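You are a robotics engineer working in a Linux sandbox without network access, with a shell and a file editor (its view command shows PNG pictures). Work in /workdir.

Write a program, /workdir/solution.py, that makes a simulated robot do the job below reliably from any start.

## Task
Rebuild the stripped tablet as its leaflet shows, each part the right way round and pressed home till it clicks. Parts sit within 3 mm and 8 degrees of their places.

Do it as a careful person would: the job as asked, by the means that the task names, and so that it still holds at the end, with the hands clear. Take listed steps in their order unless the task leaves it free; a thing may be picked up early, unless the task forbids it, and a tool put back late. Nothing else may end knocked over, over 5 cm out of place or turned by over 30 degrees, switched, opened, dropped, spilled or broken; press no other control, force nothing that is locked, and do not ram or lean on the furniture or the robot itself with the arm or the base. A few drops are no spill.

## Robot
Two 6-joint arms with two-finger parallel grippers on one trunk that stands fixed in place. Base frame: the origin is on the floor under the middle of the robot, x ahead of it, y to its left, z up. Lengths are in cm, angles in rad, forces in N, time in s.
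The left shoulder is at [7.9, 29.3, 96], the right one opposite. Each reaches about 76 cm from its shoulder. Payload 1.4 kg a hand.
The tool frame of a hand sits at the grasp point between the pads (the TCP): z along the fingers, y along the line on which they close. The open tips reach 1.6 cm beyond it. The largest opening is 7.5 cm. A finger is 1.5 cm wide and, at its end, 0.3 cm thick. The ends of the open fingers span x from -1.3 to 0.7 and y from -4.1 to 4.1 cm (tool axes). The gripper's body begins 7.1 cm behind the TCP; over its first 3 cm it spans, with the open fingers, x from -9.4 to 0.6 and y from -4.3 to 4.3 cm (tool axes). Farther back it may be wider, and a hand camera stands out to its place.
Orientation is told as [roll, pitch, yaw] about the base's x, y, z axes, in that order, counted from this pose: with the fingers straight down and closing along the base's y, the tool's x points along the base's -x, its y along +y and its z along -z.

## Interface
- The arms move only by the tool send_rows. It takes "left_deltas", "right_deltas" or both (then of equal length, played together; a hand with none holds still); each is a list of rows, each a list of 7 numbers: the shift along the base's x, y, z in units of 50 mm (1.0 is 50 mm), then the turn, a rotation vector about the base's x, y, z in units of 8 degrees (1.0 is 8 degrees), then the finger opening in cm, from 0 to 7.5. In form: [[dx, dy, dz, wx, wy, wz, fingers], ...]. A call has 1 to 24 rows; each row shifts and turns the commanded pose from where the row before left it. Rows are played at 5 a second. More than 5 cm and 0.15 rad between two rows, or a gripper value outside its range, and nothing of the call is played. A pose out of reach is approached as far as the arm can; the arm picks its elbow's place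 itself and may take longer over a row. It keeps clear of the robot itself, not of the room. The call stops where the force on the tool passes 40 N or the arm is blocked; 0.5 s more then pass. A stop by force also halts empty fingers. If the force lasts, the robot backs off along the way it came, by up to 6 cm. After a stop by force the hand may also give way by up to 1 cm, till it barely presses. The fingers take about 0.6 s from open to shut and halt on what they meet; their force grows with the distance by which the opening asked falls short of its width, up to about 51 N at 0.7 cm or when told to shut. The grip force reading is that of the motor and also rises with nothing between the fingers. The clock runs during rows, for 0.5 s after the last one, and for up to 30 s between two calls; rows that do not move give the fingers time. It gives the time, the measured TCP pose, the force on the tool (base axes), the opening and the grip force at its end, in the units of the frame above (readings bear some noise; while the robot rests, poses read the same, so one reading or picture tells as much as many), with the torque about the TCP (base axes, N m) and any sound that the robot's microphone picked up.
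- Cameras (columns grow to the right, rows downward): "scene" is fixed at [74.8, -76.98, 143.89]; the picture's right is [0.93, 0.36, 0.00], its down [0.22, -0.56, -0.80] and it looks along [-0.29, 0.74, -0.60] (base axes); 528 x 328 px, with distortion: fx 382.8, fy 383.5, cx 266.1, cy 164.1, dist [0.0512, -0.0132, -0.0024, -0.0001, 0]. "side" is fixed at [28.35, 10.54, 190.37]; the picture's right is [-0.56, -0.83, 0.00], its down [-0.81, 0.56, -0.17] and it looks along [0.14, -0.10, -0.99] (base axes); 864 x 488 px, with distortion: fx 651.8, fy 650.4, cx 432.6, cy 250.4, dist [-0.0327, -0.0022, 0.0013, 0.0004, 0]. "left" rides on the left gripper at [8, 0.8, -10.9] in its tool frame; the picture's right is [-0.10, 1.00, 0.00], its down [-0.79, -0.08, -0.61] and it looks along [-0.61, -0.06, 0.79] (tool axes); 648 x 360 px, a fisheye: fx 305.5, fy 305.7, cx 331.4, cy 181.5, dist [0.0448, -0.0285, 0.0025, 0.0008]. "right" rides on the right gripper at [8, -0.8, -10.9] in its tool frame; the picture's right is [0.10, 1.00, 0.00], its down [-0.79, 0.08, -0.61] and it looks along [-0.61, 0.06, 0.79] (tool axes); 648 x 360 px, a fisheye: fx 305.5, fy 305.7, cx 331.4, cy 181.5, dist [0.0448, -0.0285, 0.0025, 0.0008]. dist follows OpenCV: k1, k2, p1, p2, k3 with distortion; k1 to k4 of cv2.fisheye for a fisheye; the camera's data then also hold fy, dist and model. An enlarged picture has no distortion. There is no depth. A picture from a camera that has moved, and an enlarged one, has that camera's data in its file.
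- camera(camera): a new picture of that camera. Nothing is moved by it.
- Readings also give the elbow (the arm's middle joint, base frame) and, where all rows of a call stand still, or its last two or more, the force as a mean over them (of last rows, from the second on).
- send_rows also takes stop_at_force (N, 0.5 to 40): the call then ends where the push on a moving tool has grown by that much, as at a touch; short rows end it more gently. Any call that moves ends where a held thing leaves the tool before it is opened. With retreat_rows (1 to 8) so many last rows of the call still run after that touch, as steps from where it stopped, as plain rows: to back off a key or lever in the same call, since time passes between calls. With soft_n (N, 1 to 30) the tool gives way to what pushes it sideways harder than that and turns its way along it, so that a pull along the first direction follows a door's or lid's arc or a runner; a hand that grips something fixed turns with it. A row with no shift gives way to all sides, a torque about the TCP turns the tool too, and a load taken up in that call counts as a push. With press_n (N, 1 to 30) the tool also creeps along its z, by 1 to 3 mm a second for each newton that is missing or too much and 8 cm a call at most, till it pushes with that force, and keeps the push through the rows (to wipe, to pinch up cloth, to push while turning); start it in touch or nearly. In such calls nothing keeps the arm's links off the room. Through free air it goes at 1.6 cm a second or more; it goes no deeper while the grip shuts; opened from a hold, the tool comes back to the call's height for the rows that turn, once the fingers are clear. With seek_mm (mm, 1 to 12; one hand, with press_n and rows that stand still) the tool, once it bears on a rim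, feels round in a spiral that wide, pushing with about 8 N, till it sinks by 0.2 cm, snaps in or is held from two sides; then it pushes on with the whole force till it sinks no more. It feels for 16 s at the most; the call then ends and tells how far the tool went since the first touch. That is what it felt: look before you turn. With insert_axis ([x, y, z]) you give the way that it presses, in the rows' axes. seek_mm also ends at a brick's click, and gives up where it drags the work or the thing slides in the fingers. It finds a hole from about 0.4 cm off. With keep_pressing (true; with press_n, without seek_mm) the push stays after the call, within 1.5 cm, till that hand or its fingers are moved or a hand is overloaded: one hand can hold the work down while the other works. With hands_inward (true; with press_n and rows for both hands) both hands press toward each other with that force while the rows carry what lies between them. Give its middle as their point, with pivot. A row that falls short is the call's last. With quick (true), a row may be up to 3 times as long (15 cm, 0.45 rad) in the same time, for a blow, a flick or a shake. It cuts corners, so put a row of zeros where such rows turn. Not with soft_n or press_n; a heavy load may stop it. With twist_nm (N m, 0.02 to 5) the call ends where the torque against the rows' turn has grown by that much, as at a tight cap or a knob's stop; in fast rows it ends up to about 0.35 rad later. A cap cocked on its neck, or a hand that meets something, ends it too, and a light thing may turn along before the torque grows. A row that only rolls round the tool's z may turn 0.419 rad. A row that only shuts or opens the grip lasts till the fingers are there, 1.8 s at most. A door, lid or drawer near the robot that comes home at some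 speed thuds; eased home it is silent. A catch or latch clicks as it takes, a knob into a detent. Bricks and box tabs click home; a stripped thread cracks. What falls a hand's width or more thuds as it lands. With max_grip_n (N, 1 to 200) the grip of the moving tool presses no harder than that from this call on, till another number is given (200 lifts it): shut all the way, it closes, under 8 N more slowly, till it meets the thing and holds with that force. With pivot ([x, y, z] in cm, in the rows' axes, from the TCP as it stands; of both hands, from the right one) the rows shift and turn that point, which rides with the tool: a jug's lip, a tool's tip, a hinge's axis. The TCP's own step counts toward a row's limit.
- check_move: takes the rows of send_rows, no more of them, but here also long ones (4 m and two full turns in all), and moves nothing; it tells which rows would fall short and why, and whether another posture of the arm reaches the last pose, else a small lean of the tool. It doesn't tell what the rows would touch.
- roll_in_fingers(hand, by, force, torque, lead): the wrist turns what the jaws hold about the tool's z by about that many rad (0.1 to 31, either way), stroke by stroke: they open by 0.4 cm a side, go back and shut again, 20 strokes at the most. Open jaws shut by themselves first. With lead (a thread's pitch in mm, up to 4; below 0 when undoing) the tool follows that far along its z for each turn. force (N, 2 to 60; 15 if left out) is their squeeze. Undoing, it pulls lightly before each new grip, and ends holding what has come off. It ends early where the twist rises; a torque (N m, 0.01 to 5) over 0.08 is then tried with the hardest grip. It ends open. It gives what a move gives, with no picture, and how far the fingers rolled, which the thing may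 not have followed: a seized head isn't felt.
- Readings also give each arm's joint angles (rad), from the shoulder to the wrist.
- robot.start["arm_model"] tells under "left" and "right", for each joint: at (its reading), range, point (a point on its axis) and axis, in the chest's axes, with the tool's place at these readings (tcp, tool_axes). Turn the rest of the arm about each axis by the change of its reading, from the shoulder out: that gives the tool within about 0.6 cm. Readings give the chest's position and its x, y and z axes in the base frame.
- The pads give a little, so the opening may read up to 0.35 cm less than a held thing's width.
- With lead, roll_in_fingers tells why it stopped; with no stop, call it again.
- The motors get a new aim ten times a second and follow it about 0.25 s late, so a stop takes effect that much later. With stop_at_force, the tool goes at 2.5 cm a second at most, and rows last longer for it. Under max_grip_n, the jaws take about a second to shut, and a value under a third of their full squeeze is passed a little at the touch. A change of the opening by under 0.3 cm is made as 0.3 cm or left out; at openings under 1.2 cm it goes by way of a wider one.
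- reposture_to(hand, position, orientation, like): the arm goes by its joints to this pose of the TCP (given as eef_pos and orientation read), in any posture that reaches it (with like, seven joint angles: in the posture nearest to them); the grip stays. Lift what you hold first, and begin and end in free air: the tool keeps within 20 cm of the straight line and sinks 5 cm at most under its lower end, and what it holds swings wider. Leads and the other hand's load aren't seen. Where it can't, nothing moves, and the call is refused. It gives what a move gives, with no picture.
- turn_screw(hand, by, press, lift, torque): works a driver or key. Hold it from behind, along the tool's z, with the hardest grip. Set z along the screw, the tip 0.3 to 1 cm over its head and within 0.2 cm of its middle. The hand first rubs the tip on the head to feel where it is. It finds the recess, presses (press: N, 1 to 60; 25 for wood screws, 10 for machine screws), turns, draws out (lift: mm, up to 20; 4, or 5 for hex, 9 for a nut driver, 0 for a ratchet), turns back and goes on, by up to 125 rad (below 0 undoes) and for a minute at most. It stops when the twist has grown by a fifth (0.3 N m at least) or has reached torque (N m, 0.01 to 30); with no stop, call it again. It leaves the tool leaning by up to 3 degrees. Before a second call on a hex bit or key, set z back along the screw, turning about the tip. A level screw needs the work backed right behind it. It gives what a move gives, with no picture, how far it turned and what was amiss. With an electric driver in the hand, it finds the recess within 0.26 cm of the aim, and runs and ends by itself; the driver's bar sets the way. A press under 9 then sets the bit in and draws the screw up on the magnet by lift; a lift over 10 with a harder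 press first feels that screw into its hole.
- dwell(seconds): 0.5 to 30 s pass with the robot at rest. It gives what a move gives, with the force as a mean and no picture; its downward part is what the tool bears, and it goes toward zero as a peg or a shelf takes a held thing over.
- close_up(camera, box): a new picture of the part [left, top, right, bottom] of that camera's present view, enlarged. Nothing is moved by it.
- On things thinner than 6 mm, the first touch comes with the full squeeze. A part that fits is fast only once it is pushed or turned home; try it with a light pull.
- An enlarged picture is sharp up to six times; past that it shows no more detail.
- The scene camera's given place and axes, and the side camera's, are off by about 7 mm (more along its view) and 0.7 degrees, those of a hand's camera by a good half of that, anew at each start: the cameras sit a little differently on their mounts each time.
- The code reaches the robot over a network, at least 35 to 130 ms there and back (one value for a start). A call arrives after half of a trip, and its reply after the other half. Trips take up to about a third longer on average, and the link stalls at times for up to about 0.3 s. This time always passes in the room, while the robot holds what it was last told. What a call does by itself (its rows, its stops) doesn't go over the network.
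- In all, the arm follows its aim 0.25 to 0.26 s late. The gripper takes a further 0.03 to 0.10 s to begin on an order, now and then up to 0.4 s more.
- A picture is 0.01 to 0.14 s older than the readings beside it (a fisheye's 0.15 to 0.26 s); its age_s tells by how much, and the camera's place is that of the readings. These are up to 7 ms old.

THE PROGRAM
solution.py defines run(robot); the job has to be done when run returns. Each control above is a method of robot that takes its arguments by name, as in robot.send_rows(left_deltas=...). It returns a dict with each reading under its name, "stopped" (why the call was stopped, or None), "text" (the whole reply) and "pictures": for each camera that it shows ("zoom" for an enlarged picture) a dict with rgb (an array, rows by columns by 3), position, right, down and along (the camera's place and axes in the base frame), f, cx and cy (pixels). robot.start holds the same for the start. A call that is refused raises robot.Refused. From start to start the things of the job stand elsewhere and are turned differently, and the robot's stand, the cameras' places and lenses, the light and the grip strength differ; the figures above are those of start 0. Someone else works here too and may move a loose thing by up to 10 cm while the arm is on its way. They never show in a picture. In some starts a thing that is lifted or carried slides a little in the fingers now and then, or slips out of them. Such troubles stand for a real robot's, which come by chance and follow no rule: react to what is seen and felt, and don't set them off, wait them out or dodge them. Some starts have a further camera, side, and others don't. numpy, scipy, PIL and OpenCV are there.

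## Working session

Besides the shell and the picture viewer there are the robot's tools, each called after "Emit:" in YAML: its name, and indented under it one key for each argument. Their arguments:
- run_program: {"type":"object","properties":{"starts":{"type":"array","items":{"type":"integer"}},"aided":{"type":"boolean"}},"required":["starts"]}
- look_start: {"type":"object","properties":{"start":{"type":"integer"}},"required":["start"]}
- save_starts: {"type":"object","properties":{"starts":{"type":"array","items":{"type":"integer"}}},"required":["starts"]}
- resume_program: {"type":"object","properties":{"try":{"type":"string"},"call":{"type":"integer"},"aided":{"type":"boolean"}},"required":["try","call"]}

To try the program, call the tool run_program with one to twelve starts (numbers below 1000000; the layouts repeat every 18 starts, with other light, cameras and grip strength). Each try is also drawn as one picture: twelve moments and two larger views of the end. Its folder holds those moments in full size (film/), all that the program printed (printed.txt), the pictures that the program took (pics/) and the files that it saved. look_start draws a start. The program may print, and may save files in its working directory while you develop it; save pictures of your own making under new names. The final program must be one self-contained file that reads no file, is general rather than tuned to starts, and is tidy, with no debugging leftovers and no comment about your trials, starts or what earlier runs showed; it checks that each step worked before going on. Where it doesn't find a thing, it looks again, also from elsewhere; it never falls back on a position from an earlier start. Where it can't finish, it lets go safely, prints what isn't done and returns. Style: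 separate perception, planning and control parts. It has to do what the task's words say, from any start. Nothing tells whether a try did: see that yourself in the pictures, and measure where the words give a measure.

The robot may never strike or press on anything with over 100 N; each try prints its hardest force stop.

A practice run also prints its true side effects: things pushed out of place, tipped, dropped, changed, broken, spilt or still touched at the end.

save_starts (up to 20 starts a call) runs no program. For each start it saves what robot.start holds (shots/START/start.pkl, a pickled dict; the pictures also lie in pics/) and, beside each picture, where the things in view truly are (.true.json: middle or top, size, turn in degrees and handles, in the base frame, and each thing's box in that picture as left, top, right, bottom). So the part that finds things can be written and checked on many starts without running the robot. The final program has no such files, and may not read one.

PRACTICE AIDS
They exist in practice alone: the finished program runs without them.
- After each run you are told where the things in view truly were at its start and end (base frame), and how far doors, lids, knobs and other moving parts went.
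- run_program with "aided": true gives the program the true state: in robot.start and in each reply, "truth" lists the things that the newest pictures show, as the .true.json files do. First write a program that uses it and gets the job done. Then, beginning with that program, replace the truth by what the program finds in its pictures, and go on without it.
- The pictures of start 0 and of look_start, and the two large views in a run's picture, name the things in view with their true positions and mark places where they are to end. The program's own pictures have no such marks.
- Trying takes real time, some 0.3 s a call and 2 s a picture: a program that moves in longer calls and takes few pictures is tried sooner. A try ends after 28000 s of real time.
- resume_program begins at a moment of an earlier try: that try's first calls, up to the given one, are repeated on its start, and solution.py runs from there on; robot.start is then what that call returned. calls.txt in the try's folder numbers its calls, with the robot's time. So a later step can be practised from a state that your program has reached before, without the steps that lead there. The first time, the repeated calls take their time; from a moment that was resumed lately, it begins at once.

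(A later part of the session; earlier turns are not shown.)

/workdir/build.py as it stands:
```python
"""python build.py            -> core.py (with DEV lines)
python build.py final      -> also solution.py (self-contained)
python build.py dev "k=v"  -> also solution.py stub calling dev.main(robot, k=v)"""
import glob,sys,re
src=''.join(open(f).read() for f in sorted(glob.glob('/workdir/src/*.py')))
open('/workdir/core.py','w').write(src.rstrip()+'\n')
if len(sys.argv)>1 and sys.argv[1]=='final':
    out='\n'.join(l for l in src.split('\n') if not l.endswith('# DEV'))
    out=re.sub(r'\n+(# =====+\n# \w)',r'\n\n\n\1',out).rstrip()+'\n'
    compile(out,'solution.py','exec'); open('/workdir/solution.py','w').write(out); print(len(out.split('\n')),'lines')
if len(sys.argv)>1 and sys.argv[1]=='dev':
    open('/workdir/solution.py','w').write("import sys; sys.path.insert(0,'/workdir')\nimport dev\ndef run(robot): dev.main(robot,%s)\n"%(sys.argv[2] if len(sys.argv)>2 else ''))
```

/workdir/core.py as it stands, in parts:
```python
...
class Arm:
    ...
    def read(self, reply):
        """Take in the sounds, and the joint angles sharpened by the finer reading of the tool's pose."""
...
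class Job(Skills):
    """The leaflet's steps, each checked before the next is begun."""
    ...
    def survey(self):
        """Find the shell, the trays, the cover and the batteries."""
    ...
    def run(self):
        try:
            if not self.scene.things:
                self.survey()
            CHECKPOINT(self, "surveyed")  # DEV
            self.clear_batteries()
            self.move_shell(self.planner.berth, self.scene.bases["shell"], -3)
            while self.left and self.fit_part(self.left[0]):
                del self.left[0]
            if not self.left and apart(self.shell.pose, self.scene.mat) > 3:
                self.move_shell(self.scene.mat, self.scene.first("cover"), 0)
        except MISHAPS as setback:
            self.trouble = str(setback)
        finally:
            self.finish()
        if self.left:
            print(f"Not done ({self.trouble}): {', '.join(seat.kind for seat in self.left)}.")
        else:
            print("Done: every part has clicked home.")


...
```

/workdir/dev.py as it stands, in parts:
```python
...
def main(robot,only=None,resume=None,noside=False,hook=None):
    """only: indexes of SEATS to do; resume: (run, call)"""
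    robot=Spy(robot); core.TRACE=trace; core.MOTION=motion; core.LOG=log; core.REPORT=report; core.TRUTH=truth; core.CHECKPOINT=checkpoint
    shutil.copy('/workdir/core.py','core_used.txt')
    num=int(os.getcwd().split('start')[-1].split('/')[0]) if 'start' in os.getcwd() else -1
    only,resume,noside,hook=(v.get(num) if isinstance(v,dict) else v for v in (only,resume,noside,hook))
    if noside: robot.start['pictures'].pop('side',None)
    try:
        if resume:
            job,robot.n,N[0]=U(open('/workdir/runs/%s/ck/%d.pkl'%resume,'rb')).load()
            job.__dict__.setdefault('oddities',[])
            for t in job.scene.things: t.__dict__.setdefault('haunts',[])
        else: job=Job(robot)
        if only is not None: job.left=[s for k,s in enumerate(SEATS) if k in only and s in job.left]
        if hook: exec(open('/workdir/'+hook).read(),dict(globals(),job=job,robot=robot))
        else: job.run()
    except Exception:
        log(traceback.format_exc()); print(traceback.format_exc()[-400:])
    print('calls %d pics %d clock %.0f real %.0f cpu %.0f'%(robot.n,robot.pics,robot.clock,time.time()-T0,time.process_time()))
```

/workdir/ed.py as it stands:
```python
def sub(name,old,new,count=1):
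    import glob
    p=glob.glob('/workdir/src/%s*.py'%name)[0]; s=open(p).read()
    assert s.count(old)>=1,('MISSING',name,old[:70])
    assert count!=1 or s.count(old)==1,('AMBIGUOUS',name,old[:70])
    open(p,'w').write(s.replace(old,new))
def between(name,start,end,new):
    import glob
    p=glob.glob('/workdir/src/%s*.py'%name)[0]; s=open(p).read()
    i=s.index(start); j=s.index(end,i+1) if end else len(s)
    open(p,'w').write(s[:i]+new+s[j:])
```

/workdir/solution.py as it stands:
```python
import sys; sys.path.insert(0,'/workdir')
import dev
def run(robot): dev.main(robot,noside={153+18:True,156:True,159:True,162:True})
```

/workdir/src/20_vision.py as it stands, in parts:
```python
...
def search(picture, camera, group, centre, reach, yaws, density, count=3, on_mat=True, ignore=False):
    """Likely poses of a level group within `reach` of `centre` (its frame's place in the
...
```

```bash
cd /workdir; cat > e46.py <<'EOF'
from ed import *
sub('60','''            if not self.scene.things:
                self.survey()
''','''            self.survey()
''')
s=open('dev.py').read()
s=s.replace("            job.__dict__.setdefault('oddities',[])\n","            job.__dict__.setdefault('oddities',[]); Job.survey=lambda s: None\n")
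open('dev.py','w').write(s)
EOF
python e46.py; python build.py final; cp solution.py final_051.py
cat > tidy.py <<'EOF'
import ast,re,collections,sys
s=open('/workdir/solution.py').read(); t=ast.parse(s)
words=collections.Counter(re.findall(r'[A-Za-z_]\w*',re.sub(r'(?s)""".*?"""|#[^\n]*','',s)))
print('once:',[n.name for n in ast.walk(t) if isinstance(n,(ast.FunctionDef,ast.ClassDef)) and words[n.name]<2])
print('once names:',sorted({n.id for n in ast.walk(t) if isinstance(n,ast.Name) and isinstance(n.ctx,ast.Store) and words[n.id]<2}))
print('once attrs:',sorted({n.attr for n in ast.walk(t) if isinstance(n,ast.Attribute) and isinstance(n.ctx,ast.Store)}-{n.attr for n in ast.walk(t) if isinstance(n,ast.Attribute) and isinstance(n.ctx,ast.Load)}))
print('imports:',[a.asname or a.name for n in ast.walk(t) if isinstance(n,(ast.Import,ast.ImportFrom)) for a in n.names if words[a.asname or a.name]<2])
for f in ast.walk(t):
    if isinstance(f,ast.FunctionDef):
        st={n.id for n in ast.walk(f) if isinstance(n,ast.Name) and isinstance(n.ctx,ast.Store)}|{a.arg for a in f.args.args}
        ld={n.id for n in ast.walk(f) if isinstance(n,ast.Name) and isinstance(n.ctx,ast.Load)}
        u=st-ld-{'_','self'}
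        if u: print('unused in',f.name,u)
L=s.split('\n')
print('long:',[(i+1,len(l)) for i,l in enumerate(L) if len(l)>120])
print('words:',[(i+1,l.strip()) for i,l in enumerate(L) if re.search(r'(?i)\b(DEV|debug|trial|TODO|earlier run|truth|pickle|open\()',l)])
print('blank:',[i+1 for i in range(len(L)-3) if not any(L[i:i+3])], 'trail',[i+1 for i,l in enumerate(L) if l!=l.rstrip()])
EOF
python tidy.py
```

```text
2796 lines
once: []
once names: ['BENCH']
once attrs: []
imports: []
long: [(251, 126), (533, 128), (1117, 124), (1133, 121), (1142, 128), (1209, 121), (1428, 123), (1541, 127), (1596, 121), (1820, 127), (2006, 122), (2118, 127), (2130, 121), (2426, 124), (2587, 122), (2590, 140), (2624, 127)]
words: [(891, '"""The standard deviation that is left in the error."""')]
blank: [] trail []
```

```bash
cd /workdir; for n in 251 533 1117 1133 1142 1209 1428 1541 1596 1820 2006 2118 2130 2426 2587 2590 2624; do echo "--- $n"; sed -n "$((n-1)),$((n+1))p" solution.py; done; grep -n BENCH src/*
```

```text
--- 251
def modem():
    return Model([box(0, 0, 2.2, 3.0, 0, 0.15, (45, 78, 135), 0.1), mark(0, -1.27, 1.94, 0.38, 0.15, (140, 120, 98), 0, True),
                  box(0, 0.3, 2.1, 2.3, 0.15, 0.38, (145, 145, 145), 0.08, True),
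--- 533
    shape = tuple(int(np.ceil(n / scale)) for n in picture.shape)
    colours, faces = render(picture, group + context * (not picture.outlines_only), lambda p: picture.project(p) / scale, shape)
    parts, first = [], 0
--- 1117
                centre = anchor.pose[:3, 3] + (0, 0, rise)
                for _, T in search(picture, camera, [(t.model, t.local) for t in members], centre, reach, yaws, 3, count=2):
                    yield inv(camera) @ T @ inv(anchor.pose) @ pivot
--- 1133
            return None
        return pivot @ inv(best.pose) @ inv(arm.mount), 4 * best.covariance + np.diag(np.repeat([0.005, 0.0005], 3) ** 2)

--- 1142
        pivot = expected if thing.holder else levelled(expected)
        result = fit(telling(picture, thing.kind), [(thing.model, inv(pivot) @ expected)], frame @ pivot, sigma, context, slack)
        T = result.pose @ inv(pivot) @ expected
--- 1209
            T = camera @ seen
            quality = result.score ** (1 + (facing(model, seen)[0] is not model)) * likeness(picture, model, seen) ** 0.3
            quality *= 1 - min(0.5, 2 * clutter(picture, model, seen))
--- 1428
        cost += 2 * max(0, (0.9 if picking else 0.6) - room) + 25 * max(0, (0.35 if picking else 0.2) - room)
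        cost += 15 * picking * max(0, abs(T[2, :3] @ grip.hand[:3, 1]) - 0.25)      # one finger stands far below the other
        return Hold(cost, arm, grip, T, min(OPEN, grip.width + 2 * gap))
--- 1541
                spot[2] = max(spot[2] - 0.35, floor + 0.5 * abs(across[2]) * model.size[k])
                grip = Grip(4 * abs(across[2]) + (degrees / 45) ** 2, inv(thing.pose) @ pose(spot - R @ tip, R), model.size[k])
                holds.append(self.hold(arm, thing, grip, thing.pose, thing.anchor, True))
--- 1596
            hand = pose(point - R @ tip, R)
            cost = (degrees / 20) ** 2 + 2 * (degrees < 0) + abs(swing) + 0.4 * abs(spin) + 0.04 * np.hypot(*outward[:2])
            options.append(Poke(cost + 1.5 * (arm is not prefer), arm, hand, tip))
--- 1820
        """How far the aim must run ahead of joints that are to move that way, or to stay."""
        return np.where(direction > 0, self.play[0], np.where(direction < 0, -self.play[1], (self.play[0] - self.play[1]) / 2))

--- 2006
            across = unit(arm.tool[:3, 1] * (1, 1, 0))
            weights = np.vstack([np.cross(across, (0, 0, 1)) @ lever / tolerance.along, across @ lever / tolerance.across,
                                 spin[:2] / tolerance.tilt, spin[2] / tolerance.yaw])
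--- 2118
        def best_fit(guesses):
            return max((self.scene.measure(eye, picture, thing, inv(self.shell.pose) @ T, (1, 1, 0.5, 0.05, 0.05, 0.05), slack)
                        for T in guesses for slack in (0.4, 1.5)), key=lambda r: r.score)
--- 2130
            noise = np.diag(np.repeat([0.01, 0.001], 3) ** 2)
            thing.holder.belief.note(thing.holder.q, self.shell, self.shell.pose @ result.pose @ inv(thing.local), noise)
        else:
--- 2426
                arm.parked = False
                arm.glide(arm.chain.solve(pose((x, arm.chain.points[0, 1] * 0.6, z), leaning(0, np.radians(degrees)))), 4.0)
                yield arm.side, self.masked(arm.side, self.robot.camera(camera=arm.side)["pictures"][arm.side])
--- 2587
            self.pick(start, thing)
            now = self.planner.hold(start.arm, thing, start.grip._replace(hand=inv(thing.local)), end.pose, anchor, False)
            if now is None or now.cost > end.cost + 2:
--- 2590
                return      # it sits otherwise in the fingers than was planned for
        self.worker = self.place(end, thing, anchor, allowed if final else 0.4 + 0.08 * thing.model.radius, final and thing.kind == "cover")

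--- 2624
        others = [t for t in self.scene.lying([thing]) if t.kind not in TRAYS and t.kind != "battery"]
        skip = [t for t in self.scene.things if t not in others or t.pose[2, 3] > thing.pose[2, 3] - 0.1 and t.kind != "shell"]
        return self.scene.under(thing.model, thing.pose, skip, 0.3).max() > MAT_TOP
src/10_catalogue.py:14:GREY, WALL, MAT, BENCH = (165, 165, 165), (46, 46, 48), (52, 98, 94), (195, 190, 170)
```

```bash
cd /workdir; cat src/20_vision.py
```

```text
# ============================================================================
# Perception
# ============================================================================
# Bodies are (model, pose) pairs. Everything here works in the camera's frame
# unless a camera pose is passed along.

class Picture:
    """A picture with its lens. `hidden` marks pixels that the fingers cover."""

    def __init__(self, data):
        self.rgb = np.asarray(data["rgb"]).astype(np.float32)
        self.shape = self.rgb.shape[:2]
        self.f = np.array([data["f"], data.get("fy", data["f"])], float)
        self.c = np.array([data["cx"], data["cy"]], float)
        self.lens = data.get("model")
        self.dist = np.array(data["dist"], float) if self.lens else None
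        axes = np.c_[data["right"], data["down"], data["along"]]
        self.told = pose(data["position"], Rotation.from_matrix(axes).as_matrix())
        self.hidden = np.zeros(self.shape, bool)
        self.outlines_only, self._levels = False, {}

    def stencil(self, colour):
        """A copy that shows only where the picture has the hue of a reddish colour."""
        seen, wanted = (np.log((rgb[..., :1] + 30) / (rgb[..., 1:] + 30)) for rgb in (self.rgb, np.array(colour)))
        share = np.clip(((seen / wanted).min(2) - 0.3) / 0.45, 0, 1)
        twin = copy.copy(self)
        twin.rgb, twin.outlines_only, twin._levels = np.dstack([60 * share] * 3).astype(np.float32), True, {}
        return twin

    def project(self, points):
        points = np.asarray(points, float)
        xy = points[..., :2] / np.maximum(points[..., 2:], 0.5)
        r2 = (xy ** 2).sum(-1, keepdims=True)
        if self.lens == "fisheye":
            r = np.sqrt(r2) + 1e-9
            a = np.arctan(r)
            xy = xy * a * np.polyval(np.r_[self.dist[3::-1], 1], np.minimum(a, 1.25) ** 2) / r
        elif self.lens:
            k1, k2, p1, p2, k3 = self.dist
            r2, x, y = np.minimum(r2, 1.5), xy[..., :1], xy[..., 1:]
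            xy = xy * np.polyval([k3, k2, k1, 1], r2) + np.concatenate(
                [2 * p1 * x * y + p2 * (r2 + 2 * x * x), p1 * (r2 + 2 * y * y) + 2 * p2 * x * y], -1)
        return xy * self.f + self.c

    def shows(self, uv, margin=0):
        """Which pixels lie in the picture and clear of the fingers."""
        h, w = self.shape
        u, v = uv[..., 0], uv[..., 1]
        inside = (u >= margin) & (v >= margin) & (u < w - 1 - margin) & (v < h - 1 - margin)
        return inside & ~self.hidden[np.clip(v, 0, h - 1).astype(int), np.clip(u, 0, w - 1).astype(int)]

    def blurred(self, scale):
        if scale not in self._levels:
            self._levels[scale] = cv2.GaussianBlur(self.rgb, (0, 0), 0.8 * scale)
        return self._levels[scale]

    def pattern(self):
        """The pixels at which the colour changes sharply."""
        fine = self.blurred(1)
        change = np.linalg.norm(cv2.morphologyEx(fine, cv2.MORPH_GRADIENT, np.ones((3, 3))), axis=2)
        return change > 4 * np.median(change) + 0.03 * np.linalg.norm(fine, axis=2)


def sample(image, uv, interpolation=cv2.INTER_LINEAR):
    """The image's values at an array of pixel places."""
    grid = uv.reshape(len(uv), -1, 2).astype(np.float32)
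    out = cv2.remap(image, grid, None, interpolation, borderMode=cv2.BORDER_REPLICATE)
    return out.reshape(uv.shape[:-1] + image.shape[2:])


def facing(model, T):
    """A body as the camera sees it: from below it shows its bare underside."""
    return (model, T) if inv(T)[2, 3] > 0.2 else (model.underside, T @ pose(rot=turn((0, np.pi, 0))))


def render(picture, bodies, project=None, shape=None):
    """Paint bodies from the lowest up, by default as the picture would show them. Returns colours
    and, per pixel, the number of the face that shows: 2 * block for a top, one more for a side."""
    project, shape = project or picture.project, shape or picture.shape
    bodies = [facing(*body) for body in bodies]
    colours = np.empty(shape + (3,), np.float32)
    colours[:] = MAT
    faces = np.full(shape, -1, np.float32)
    firsts = np.cumsum([0] + [len(model.blocks) for model, _ in bodies])

    def paint(uv, colour, light, face):
        outline = np.round(np.clip(uv, -4000, 4000) * 16).astype(np.int32)
        cv2.fillConvexPoly(colours, outline, [light * value for value in colour], shift=4)
        cv2.fillConvexPoly(faces, outline, float(face), shift=4)

    up = min(bodies, key=lambda body: body[0].level)[1][:3, 2]
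    for k in np.argsort([up @ T[:3, 3] + model.level for model, T in bodies], kind="stable"):
        model, T = bodies[k]
        shade = 0.45 * (picture.told[2, :3] @ T[:3, 2]) ** 2
        for index, b in enumerate(model.blocks, firsts[k]):
            n = len(b.outline)
            points = apply(T, np.c_[np.r_[b.outline, b.foot], np.repeat([b.z1, b.z0], n)])
            if points[:, 2].max() < 1:
                continue
            uv = project(points)
            if (uv.max(0) < 0).any() or (uv.min(0) > shape[::-1]).any():
                continue
            if b.z1 > b.z0:
                paint(cv2.convexHull(uv.astype(np.float32))[:, 0], b.colour, 1 - shade, 2 * index + 1)
            paint(uv[:n], b.colour, 0.55 + shade, 2 * index)
    return colours, faces


def edge_points(model, T):
    """A body's edges as rows of point, tangent, face and whether it is shiny,
    with the two upright edges that bound a part as the camera sees it."""
    rows = np.c_[model.points, model.tangents, 2 * model.owner + model.lower, model.shiny]
    if model.level == 0:
        index = int(np.argmax([np.ptp(b.outline, axis=0).prod() * (b.z1 - b.z0) for b in model.blocks]))
        b, eye = model.blocks[index], complex(*inv(T)[:2, 3])
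        bearings = np.angle(1 - b.outline @ (1, 1j) / eye)
        rows = np.vstack([rows] + [(*b.outline[corner], z, 0, 0, way, 2 * index + 1, b.shiny)
                                   for corner, way in ((bearings.argmin(), 1), (bearings.argmax(), -1))
                                   for z in np.arange(b.z0 + 0.08, b.z1 - 0.05, 0.08)])
    return np.c_[apply(T, rows[:, :3]), rows[:, 3:6] @ T[:3, :3].T, rows[:, 6:]]


Edges = namedtuple("Edges", "points normals places strength")
Fit = namedtuple("Fit", "pose score count covariance evidence")


def find_edges(picture, group, context, scale, reach):
    """Where the picture shows the edges that the group's bodies should make.

    For each visible edge point, up to three places along its normal (as
    normal . pixel) at which the colour changes in the expected way."""
    shape = tuple(int(np.ceil(n / scale)) for n in picture.shape)
    colours, faces = render(picture, group + context * (not picture.outlines_only), lambda p: picture.project(p) / scale, shape)
    parts, first = [], 0
    for model, T in (facing(*body) for body in group):
        per_point = 0.1 * picture.f[0] / max(np.linalg.norm(T[:3, 3]), 8.0)
        rows = edge_points(model, T)[::max(1, int(round(3.5 * scale / per_point)))]
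        rows[:, 6] += 2 * first
        parts.append(rows)
        first += len(model.blocks)
    rows = np.vstack(parts)
    uv = picture.project(rows[:, :3])
    keep = (rows[:, 2] > 2) & picture.shows(uv, 2 * scale)
    rows, uv = rows[keep], uv[keep]
    if len(rows) < 4:
        return None
    along = unit(picture.project(rows[:, :3] + 0.01 * rows[:, 3:6]) - uv)
    normals = np.c_[-along[:, 1], along[:, 0]]
    probe = uv[:, None] / scale + normals[:, None] * np.array([-1.2, 1.9])[:, None]
    face, colour = sample(faces, probe, cv2.INTER_NEAREST), sample(colours, probe, cv2.INTER_NEAREST)
    change = colour[:, 1] - colour[:, 0]
    contrast = np.linalg.norm(change, axis=1)
    any_sign = (face[:, 1] < 0) | (rows[:, 7] > 0)
    own = (face[:, 0] == rows[:, 6]) | (face[:, 0] == rows[:, 6] + 1) & (rows[:, 6] % 2 == 0)
    keep = own & (face[:, 1] != face[:, 0]) & (any_sign | (contrast > 38))
    if picture.outlines_only:
        keep &= face[:, 1] < 0
        any_sign[:], change[:] = False, -1
    keep &= picture.shows(uv + 3 * scale * normals) & picture.shows(uv - 3 * scale * normals)
    if keep.sum() < 4:
        return None
    rows, uv, along, normals, change, any_sign = (a[keep] for a in (rows, uv, along, normals, change, any_sign))

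    offsets = np.arange(-reach - 2, reach + 3) * scale
    grid = (uv[:, None, None] + normals[:, None, None] * offsets[:, None, None]
            + along[:, None, None] * (np.array([-1.3, 0, 1.3]) * scale)[:, None])
    profile = sample(picture.blurred(scale), grid).mean(2)
    slope = profile[:, 2:] - profile[:, :-2]
    size = np.linalg.norm(slope, axis=2)
    agree = (slope * unit(change)[:, None]).sum(2)
    response = np.where(any_sign[:, None], size, np.maximum(agree, 0))
    left, mid, right = response[:, :-2], response[:, 1:-1], response[:, 2:]
    peak = (mid > left) & (mid >= right) & (mid > 9) & (mid > 0.55 * size[:, 1:-1])
    peak &= mid > 0.25 * mid.max(1, keepdims=True)
    shift = 0.5 * (left - right) / np.minimum(left - 2 * mid + right, -1e-6)
    best = np.argsort(-mid * peak, axis=1)[:, :3]
    places = np.take_along_axis(offsets[2:-2] + shift * scale, best, 1) + (uv * normals).sum(1)[:, None]
    strength = np.take_along_axis(np.minimum(mid / 30, 1) * peak, best, 1)
    return Edges(rows[:, :3], normals, places, strength)


def fit(picture, group, pivot, sigma, context=(), slack=0.3, start=None, riders=()):
    """Move a rigid group of bodies till its edges lie on the picture's.

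    The group's poses are given relative to the frame `pivot`, whose expected
    pose in the camera's frame is known to `sigma` (three shifts and three
    turns in that frame). `slack` is how far off the first guess may look, in
    cm. `context` stays put and `riders` move along; both may hide edges. The
    result holds the fitted pivot, the share of edges that matched, their number,
    the remaining uncertainty, and how many more distinct edges matched than missed."""
    T = pivot if start is None else start
    prior = np.diag(1 / np.square(sigma))
    pixels = slack * picture.f[0] / np.linalg.norm((T @ group[0][1])[:3, 3])
    scales = [s for s in (8, 4, 2) if pixels > 3 * s]
    stages = [(s, 7, 4.0) for s in scales] + [(1, 7, 3.0), (1, 4, 1.2)]
    for scale, reach, width in stages:
        edges = find_edges(picture, [(m, T @ P) for m, P in group],
                           [*context, *((m, T @ P) for m, P in riders)], scale, reach)
        if edges is None:
            return Fit(T, 0.0, 0, np.diag(np.square(sigma)), 0)
        local = apply(inv(T), edges.points)
        for tolerance in np.geomspace(width, 0.9, 6) * scale:
            points = apply(T, local)
            uv = picture.project(points)
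            gaps = edges.places - (uv * edges.normals).sum(1)[:, None]
            weights = edges.strength / (1 + (gaps / tolerance) ** 2) ** 2
            choice = weights.argmax(1)[:, None]
            gap, weight = np.take_along_axis(gaps, choice, 1)[:, 0], np.take_along_axis(weights, choice, 1)[:, 0]
            pull = np.stack([((picture.project(points + 0.01 * axis) - uv) * edges.normals).sum(1) / 0.01
                             for axis in T[:3, :3].T], 1)
            J = np.c_[pull, np.cross(local, pull)]
            weight = weight / (1.5 * scale) ** 2
            information = J.T @ (J * weight[:, None]) + prior
            T = T @ step(np.linalg.solve(information, J.T @ (weight * gap) - prior @ unstep(inv(pivot) @ T)))
    hit = ((np.abs(gaps) < 1.5) & (edges.strength > 0)).any(1)
    weakest = eigh(*(n.T @ n + 2 * np.eye(2) for n in (edges.normals[hit], edges.normals)))[0][0]
    score = min(hit.mean(), 0.45 + weakest)     # edges of one direction alone prove little
    evidence = len(np.unique(uv[hit] // 5, axis=0)) * (2 - 1 / max(score, 0.55))
    return Fit(T, score, int(hit.sum()), np.linalg.inv(information), evidence)


def edge_field(rgb, floor):
    """Colour gradients of about unit length, with hue weighed above brightness."""
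    log = np.log(cv2.GaussianBlur(rgb, (0, 0), 1.0) + 25)
    channels = cv2.transform(log, np.array([[0.33, 0.34, 0.33], [1.4, -1.4, 0], [0.6, 0.6, -1.2]]))
    gx, gy = (cv2.Sobel(channels, cv2.CV_32F, dx, 1 - dx, scale=1 / 8) for dx in (1, 0))
    size = np.sqrt((gx ** 2 + gy ** 2).sum(2, keepdims=True) + floor ** 2)
    return gx / size, gy / size


def unsigned(gx, gy):
    """An edge field's directions with their angles doubled, so that either contrast counts alike."""
    return np.dstack([(gx ** 2 - gy ** 2).sum(2), 2 * (gx * gy).sum(2)])


def search(picture, camera, group, centre, reach, yaws, density, count=3, on_mat=True, ignore=False):
    """Likely poses of a level group within `reach` of `centre` (its frame's place in the
    base frame), best first, as (score, pose). `ignore` marks pixels that don't count."""
    radius = max(model.radius + np.linalg.norm(P[:2, 3]) for model, P in group) + 3 / density
    model, P = group[0]
    plane = centre[2] + P[2, 3] + model.blocks[0].z1
    eye, view = camera[:3, 3], inv(camera)
    half, span = int(radius * density) + 1, int(reach * density) + 1
    axis = np.arange(-half - span, half + span + 1) / density
    ground = np.stack(np.broadcast_arrays(centre[0] + axis[:, None], centre[1] + axis, plane), -1)
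    points = apply(view, ground)
    uv = picture.project(points)
    seen = picture.shows(uv) & (points[..., 2] > 2)
    if not seen.any():
        return []
    shrink = picture.f[0] / np.median(np.linalg.norm(points[seen], axis=1)) / density
    top = sample(picture.blurred(max(1, int(0.5 * shrink))), uv)
    seen = cv2.erode(seen.astype(np.float32), np.ones((5, 5)))
    seen *= 1 - 0.8 * sample(np.zeros(picture.shape, np.float32) + ignore, uv)
    field = edge_field(top, 0.025)
    field = [g * seen[..., None] for g in (*field, unsigned(*field))]

    def onto_plane(points):
        rays = points @ camera[:3, :3].T
        spot = eye[:2] + rays[:, :2] * (plane - eye[2]) / np.minimum(rays[:, 2:], -0.1)
        return ((spot - centre[:2]) * density + half)[:, ::-1] * 2 + 0.5

    found, size = [], 2 * half + 1
    for yaw in yaws:
        T = view @ flat(*centre, yaw)
        colours, faces = render(picture, [(m, T @ P) for m, P in group], onto_plane, (2 * size, 2 * size))
        template = edge_field(cv2.resize(colours, (size, size), interpolation=cv2.INTER_AREA), 0.04)
        if not on_mat:      # on unknown ground the outline may have any contrast
            inside = cv2.resize((faces >= 0).astype(np.float32), (size, size), interpolation=cv2.INTER_AREA)
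            outline = unsigned(*edge_field(np.dstack([60 + 120 * inside] * 3), 0.08))
            template = [g * cv2.erode(inside, np.ones((5, 5)))[..., None] for g in template] + [outline]
        energy = sum((g ** 2).sum(2) for g in template)
        match = sum(cv2.matchTemplate(a, b, cv2.TM_CCORR) for a, b in zip(field, template))
        match /= cv2.matchTemplate(seen, energy, cv2.TM_CCORR) + 0.25 * energy.sum()
        for _ in range(min(count, 4)):
            i, j = np.unravel_index(match.argmax(), match.shape)
            found.append((1.25 * match[i, j], flat(centre[0] + (i - span) / density,
                                                   centre[1] + (j - span) / density, centre[2], yaw)))
            cv2.circle(match, (int(j), int(i)), int(0.4 * half) + 1, -1.0, -1)
    found.sort(key=lambda item: -item[0])
    best = []
    for score, T in found:
        if all(apart(T, U) > 0.4 * radius or abs(wrap(yaw_of(T) - yaw_of(U))) > 0.6 for _, U in best):
            best.append((score, T))
        if len(best) == count:
            break
    return best


def outlines(picture, bodies):
    """The pixels on and next to the edges of some bodies."""
    faces, kernel = render(picture, bodies)[1], np.ones((7, 7))
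    return cv2.dilate(faces, kernel) != cv2.erode(faces, kernel)


def strange_edges(picture, bodies):
    """The pixels that show an edge, however faint, where the first body's grey floor should be bare."""
    floors = [2 * k for k, b in enumerate(bodies[0][0].blocks) if b.colour == GREY]
    bare = np.isin(render(picture, bodies)[1], floors) & ~picture.hidden
    change = cv2.morphologyEx(np.log(picture.blurred(1.5) + 25), cv2.MORPH_GRADIENT, np.ones((3, 3)))
    change = np.linalg.norm(change, axis=2)
    return (cv2.erode(bare.astype(np.uint8), np.ones((11, 11))) > 0) & (change > 3 * np.median(change) + 0.02)


def likeness(picture, model, T, shades=(1.0,)):
    """How well the colours on a body's upturned faces match the picture's, from 0 to 1,
    in the best of some shades that it may lie in."""
    model, T = facing(model, T)
    colours, faces = render(picture, [(model, T)])
    faces[picture.hidden] = -1
    sides = (0, 1) if abs(picture.told[2, :3] @ T[:3, 2]) < 0.8 else (0,)
    patches = []
    matt = {b.colour for b in model.blocks if b.z1 > b.z0 or not b.shiny}
    for colour, side in itertools.product(sorted(matt), sides):
        where = np.isin(faces, [2 * k + side for k, b in enumerate(model.blocks) if b.colour == colour])
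        if where.sum() >= 12:
            patches.append((np.median(picture.rgb[where], 0), colours[where][0], where.sum() ** 0.25))
    if not patches:
        return 0.0
    seen, painted, weights = map(np.array, zip(*patches))

    def match(shade):
        ratios = np.log((seen / shade + 30) / (painted + 30))
        light = ratios.mean(1)
        tint = np.linalg.norm(ratios - light[:, None], axis=1)
        light -= np.clip(np.average(light, weights=weights), -0.35, 0.35)
        return float(np.exp(-np.average((tint / 0.3) ** 2 + (light / 0.5) ** 2, weights=weights)))

    return max(map(match, shades))


def way_round(picture, model, T):
    """How much better a picture shows a body at T than turned half round: about 1 for sure, -1 for
    surely not, and 0 if what tells the two apart is out of sight."""
    (this, faces), (other, others) = (render(picture, [(model, U)]) for U in (T, T @ flat(0, 0, 0, np.pi)))
    shown = ((faces >= 0) & (others >= 0) & ~picture.hidden)[..., None].astype(np.float32)
    scale = np.clip(0.08 * picture.f[0] / T[2, 3], 1, 3)

    def detail(image):
        fine, coarse = (cv2.GaussianBlur(image * shown, (0, 0), sigma)
                        / (cv2.GaussianBlur(shown, (0, 0), sigma)[..., None] + 0.01) for sigma in (scale, 5 * scale))
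        return (fine - coarse) * shown

    gain = ((this * shown).sum() + 1) / ((picture.rgb * shown).sum() + 1)
    difference, seen = detail((this - other) / 2), detail(gain * picture.rgb - (this + other) / 2)
    return (difference * seen).sum() / ((difference ** 2).sum() + 4e5)


def clutter(picture, model, T):
    """The share of a body's bare faces, its underside and flanks, on which the picture shows a pattern.
    For the heat sink's top it is the other way round: that should show its fins."""
    shown, T = facing(model, T)
    faces, kernel = render(picture, [(shown, T)])[1], np.ones((7, 7))
    inner = (faces >= 0) & (cv2.dilate(faces, kernel) == cv2.erode(faces, kernel)) & ~picture.hidden
    if shown is MODELS["heat sink"]:
        return max(0, 0.25 - 3 * (picture.pattern & inner).sum() / (inner.sum() + 30))
    bare = inner & ((faces % 2 == 1) | (shown is not model))
    return (picture.pattern & bare).sum() / (inner.sum() + 30)


# The hand's frame has the tool's axes and lies midway between the fingertips,
# at the corner that faces the camera. FINGER holds one finger's corners in it.
HAND = pose((0.5, 0, 1.6))
FINGER_END = 0.95       # width of a finger's flat end
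FINGER_ROUNDING = 0.11  # how far that end lies beyond the outline that the camera sees
FINGER = np.array([(x, y, z) for z, near, far, thick in ((0.05, 0.06, -1.0, 0.33), (-8.7, 0.3, -9.9, 2.5))
                   for x in (near, far) for y in (-0.04, thick)])
PALM = np.array(list(itertools.product((0.3, -10.0), (-6.5, 6.5), (-8.5, -12.0))))


def hide_hand(picture, mount, width):
    """Mark what the fingers and the palm cover, for a camera at `mount` in the hand."""
    mask = np.zeros(picture.shape, np.uint8)
    for corners in ((FINGER + (0, width / 2, 0)) * (1, side, 1) for side in (-1, 1)):
        paint_hull(mask, picture, apply(inv(mount), corners))
    paint_hull(mask, picture, apply(inv(mount), PALM))
    picture.hidden = cv2.dilate(mask, np.ones((5, 5))) > 0


def paint_hull(mask, picture, corners):
    share = np.linspace(0, 1, 5)[:, None, None, None]
    points = (share * corners[:, None] + (1 - share) * corners).reshape(-1, 3)
    uv = np.clip(picture.project(points), -3000, 3000).astype(np.int32)
    cv2.fillConvexPoly(mask, cv2.convexHull(uv), 1)


def find_fingertips(pictures, mount, width):
    """The camera's true place in the hand, from pictures of the open fingers over
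    different ground: only the fingers are dark in all of them. None if they don't show."""
    picture = pictures[0]
    bright = cv2.GaussianBlur(np.max([p.rgb[..., 1] for p in pictures], 0), (0, 0), 0.7)
    rays = []
    for side in (-1, 1):
        tip = picture.project(apply(inv(mount), (0, side * width / 2, 0)))
        for reach, up in ((90, 1), (40, 4)):
            corner = tip.round().astype(int) - reach
            patch = cv2.getRectSubPix(bright, (2 * reach + 1,) * 2, (corner + reach).tolist())
            patch = cv2.resize(patch, None, fx=up, fy=up, interpolation=cv2.INTER_CUBIC)
            low, high = np.percentile(patch, (2, 60))
            _, labels = cv2.connectedComponents((patch < (low + high) / 2).astype(np.uint8))
            if high < 1.5 * low or not labels[-1].any():
                return None
            finger = labels == np.bincount(labels[-1][labels[-1] > 0]).argmax()
            top = np.flatnonzero(finger.any(1))[0]
            rows = np.arange(top + 7 * up, top + 21 * up)
            if top == 0 or rows[-1] >= len(finger):
                return None
            inner = [np.flatnonzero(finger[row])[0 if side > 0 else -1] - 0.5 * side for row in rows]
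            tip = np.array([np.polyval(np.polyfit(rows, inner, 1), top) + 0.5, top]) / up - 0.5 + corner
        rays.append(mount[:3, :3] @ np.r_[(tip - picture.c) / picture.f, 1])
    depths = np.linalg.lstsq(np.c_[-rays[0], rays[1]], (0, width, 0), rcond=None)[0]
    place = -(depths[0] * rays[0] + depths[1] * rays[1]) / 2 - (0, 0, FINGER_ROUNDING)
    skew = np.linalg.norm(depths[1] * rays[1] - depths[0] * rays[0] - (0, width, 0))
    return pose(place, mount[:3, :3]) if np.linalg.norm(place - mount[:3, 3]) < 2.5 and skew < 0.15 else None


class Anchor:
    """The frame of something that mostly stays put: a first guess of its pose, and
    how far off that may be, which grows whenever the thing may have been pushed."""

    SIGMA = np.array((1.5, 1.5, 0.1, 0.001, 0.001, 0.05))

    def __init__(self, guess):
        self.pose = guess
        self.renew()

    def renew(self):
        """Count the guess as a new one, of whose error earlier sightings tell nothing."""
        self.variance, self.token = 1.0, object()

    def jolt(self, distance):
        self.variance += (distance / self.SIGMA[0]) ** 2


class Belief:
    """How far a hand truly lies from where its motors read it.

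    A Gaussian process over the sightings of anchors: steady offsets of the joints,
    the hand and the base, a part that changes with posture, a part that drifts
    from look to look, and the error of each anchor's own guess."""

    JOINT, HAND, BASE = (0.01, 0.01, 0.015, 0.02, 0.02, 0.04), (0.4,) * 3 + (0.04,) * 3, (0.3,) * 3 + (0.005,) * 3
    POSTURE, DRIFT = np.repeat([0.3, 0.008], 3), np.repeat([0.08, 0.004], 3)
    MEMORY = 60

    def __init__(self, chain):
        self.chain, self.sightings, self.looks = chain, [], 0

    def _describe(self, q, anchor):
        hand = self.chain.forward(q) @ HAND
        steady = np.hstack([self.chain.jacobian(q) * self.JOINT,
                            np.kron(np.eye(2), hand[:3, :3]) * self.HAND, np.diag(self.BASE)])
        own = np.eye(6)
        own[:3, 3:] = np.cross(np.eye(3), hand[:3, 3] - anchor.pose[:3, 3]).T
        return q, self.looks, anchor.token, anchor.variance, steady, own * anchor.SIGMA

    def _kernel(self, these, those):
        q, t, token, variance, steady, own = zip(*these)
        q2, t2, token2, variance2, steady2, own2 = zip(*those)
        distance = np.linalg.norm(np.array(q)[:, None] - np.array(q2), axis=2)
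        later = np.abs(np.subtract.outer(t, t2))
        same = np.array([[a is b for b in token2] for a in token]) * np.minimum.outer(variance, variance2)
        return (np.vstack(steady) @ np.vstack(steady2).T
                + np.kron(same, np.ones((6, 6))) * (np.vstack(own) @ np.vstack(own2).T)
                + np.kron(np.exp(-distance ** 2 / 0.5), np.diag(self.POSTURE ** 2))
                + np.kron(np.exp(-later / 3 - distance / 0.4), np.diag(self.DRIFT ** 2)))

    def note(self, q, anchor, hand, covariance):
        """At the joint angles q the hand was seen at `hand`, taking the anchor's guess as true."""
        self.looks += 1
        read = self.chain.forward(q) @ HAND
        error = np.r_[hand[:3, 3] - read[:3, 3], rotvec(hand[:3, :3] @ read[:3, :3].T)]
        if len(self.sightings) >= self.MEMORY:
            angles = np.array([s[0][0] for s in self.sightings])
            gaps = np.linalg.norm(angles[:, None] - angles, axis=2) + np.tril(np.full((len(angles),) * 2, 9.0))
            del self.sightings[gaps[:-10].min(1).argmin()]
        self.sightings.append((self._describe(q, anchor), error, covariance))
        inputs, errors, noises = zip(*self.sightings)
        self.precision = np.linalg.inv(self._kernel(inputs, inputs) + block_diag(*noises))
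        self.weights = self.precision @ np.concatenate(errors)

    def knows(self, anchor):
        return any(inputs[2] is anchor.token for inputs, _, _ in self.sightings)

    def error(self, q, anchor):
        if not self.sightings:
            return np.zeros(6)
        return self._kernel([self._describe(q, anchor)], [s[0] for s in self.sightings]) @ self.weights

    def doubt(self, q, anchor):
        """The standard deviation that is left in the error."""
        this = [self._describe(q, anchor)]
        covariance = self._kernel(this, this)
        if self.sightings:
            cross = self._kernel(this, [s[0] for s in self.sightings])
            covariance -= cross @ self.precision @ cross.T
        return np.sqrt(np.abs(np.diag(covariance)) + self.DRIFT ** 2)

    def hand(self, q, anchor):
        error, read = self.error(q, anchor), self.chain.forward(q) @ HAND
        return pose(read[:3, 3] + error[:3], turn(error[3:]) @ read[:3, :3])

    def tool(self, hand, anchor, rounds=3, q=None):
        """The tool pose that the motors read when the hand is at a pose, or that they
        would read if the error stayed as it is at the angles q."""
        tool = hand @ inv(HAND)
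        for _ in range(rounds if q is None else 1):
            error = self.error(self.chain.inverse(tool)[0] if q is None else q, anchor)
            tool = pose(hand[:3, 3] - error[:3], turn(-error[3:]) @ hand[:3, :3]) @ inv(HAND)
        return tool

    def joints(self, hand, anchor):
        return self.chain.solve(self.tool(hand, anchor))
```

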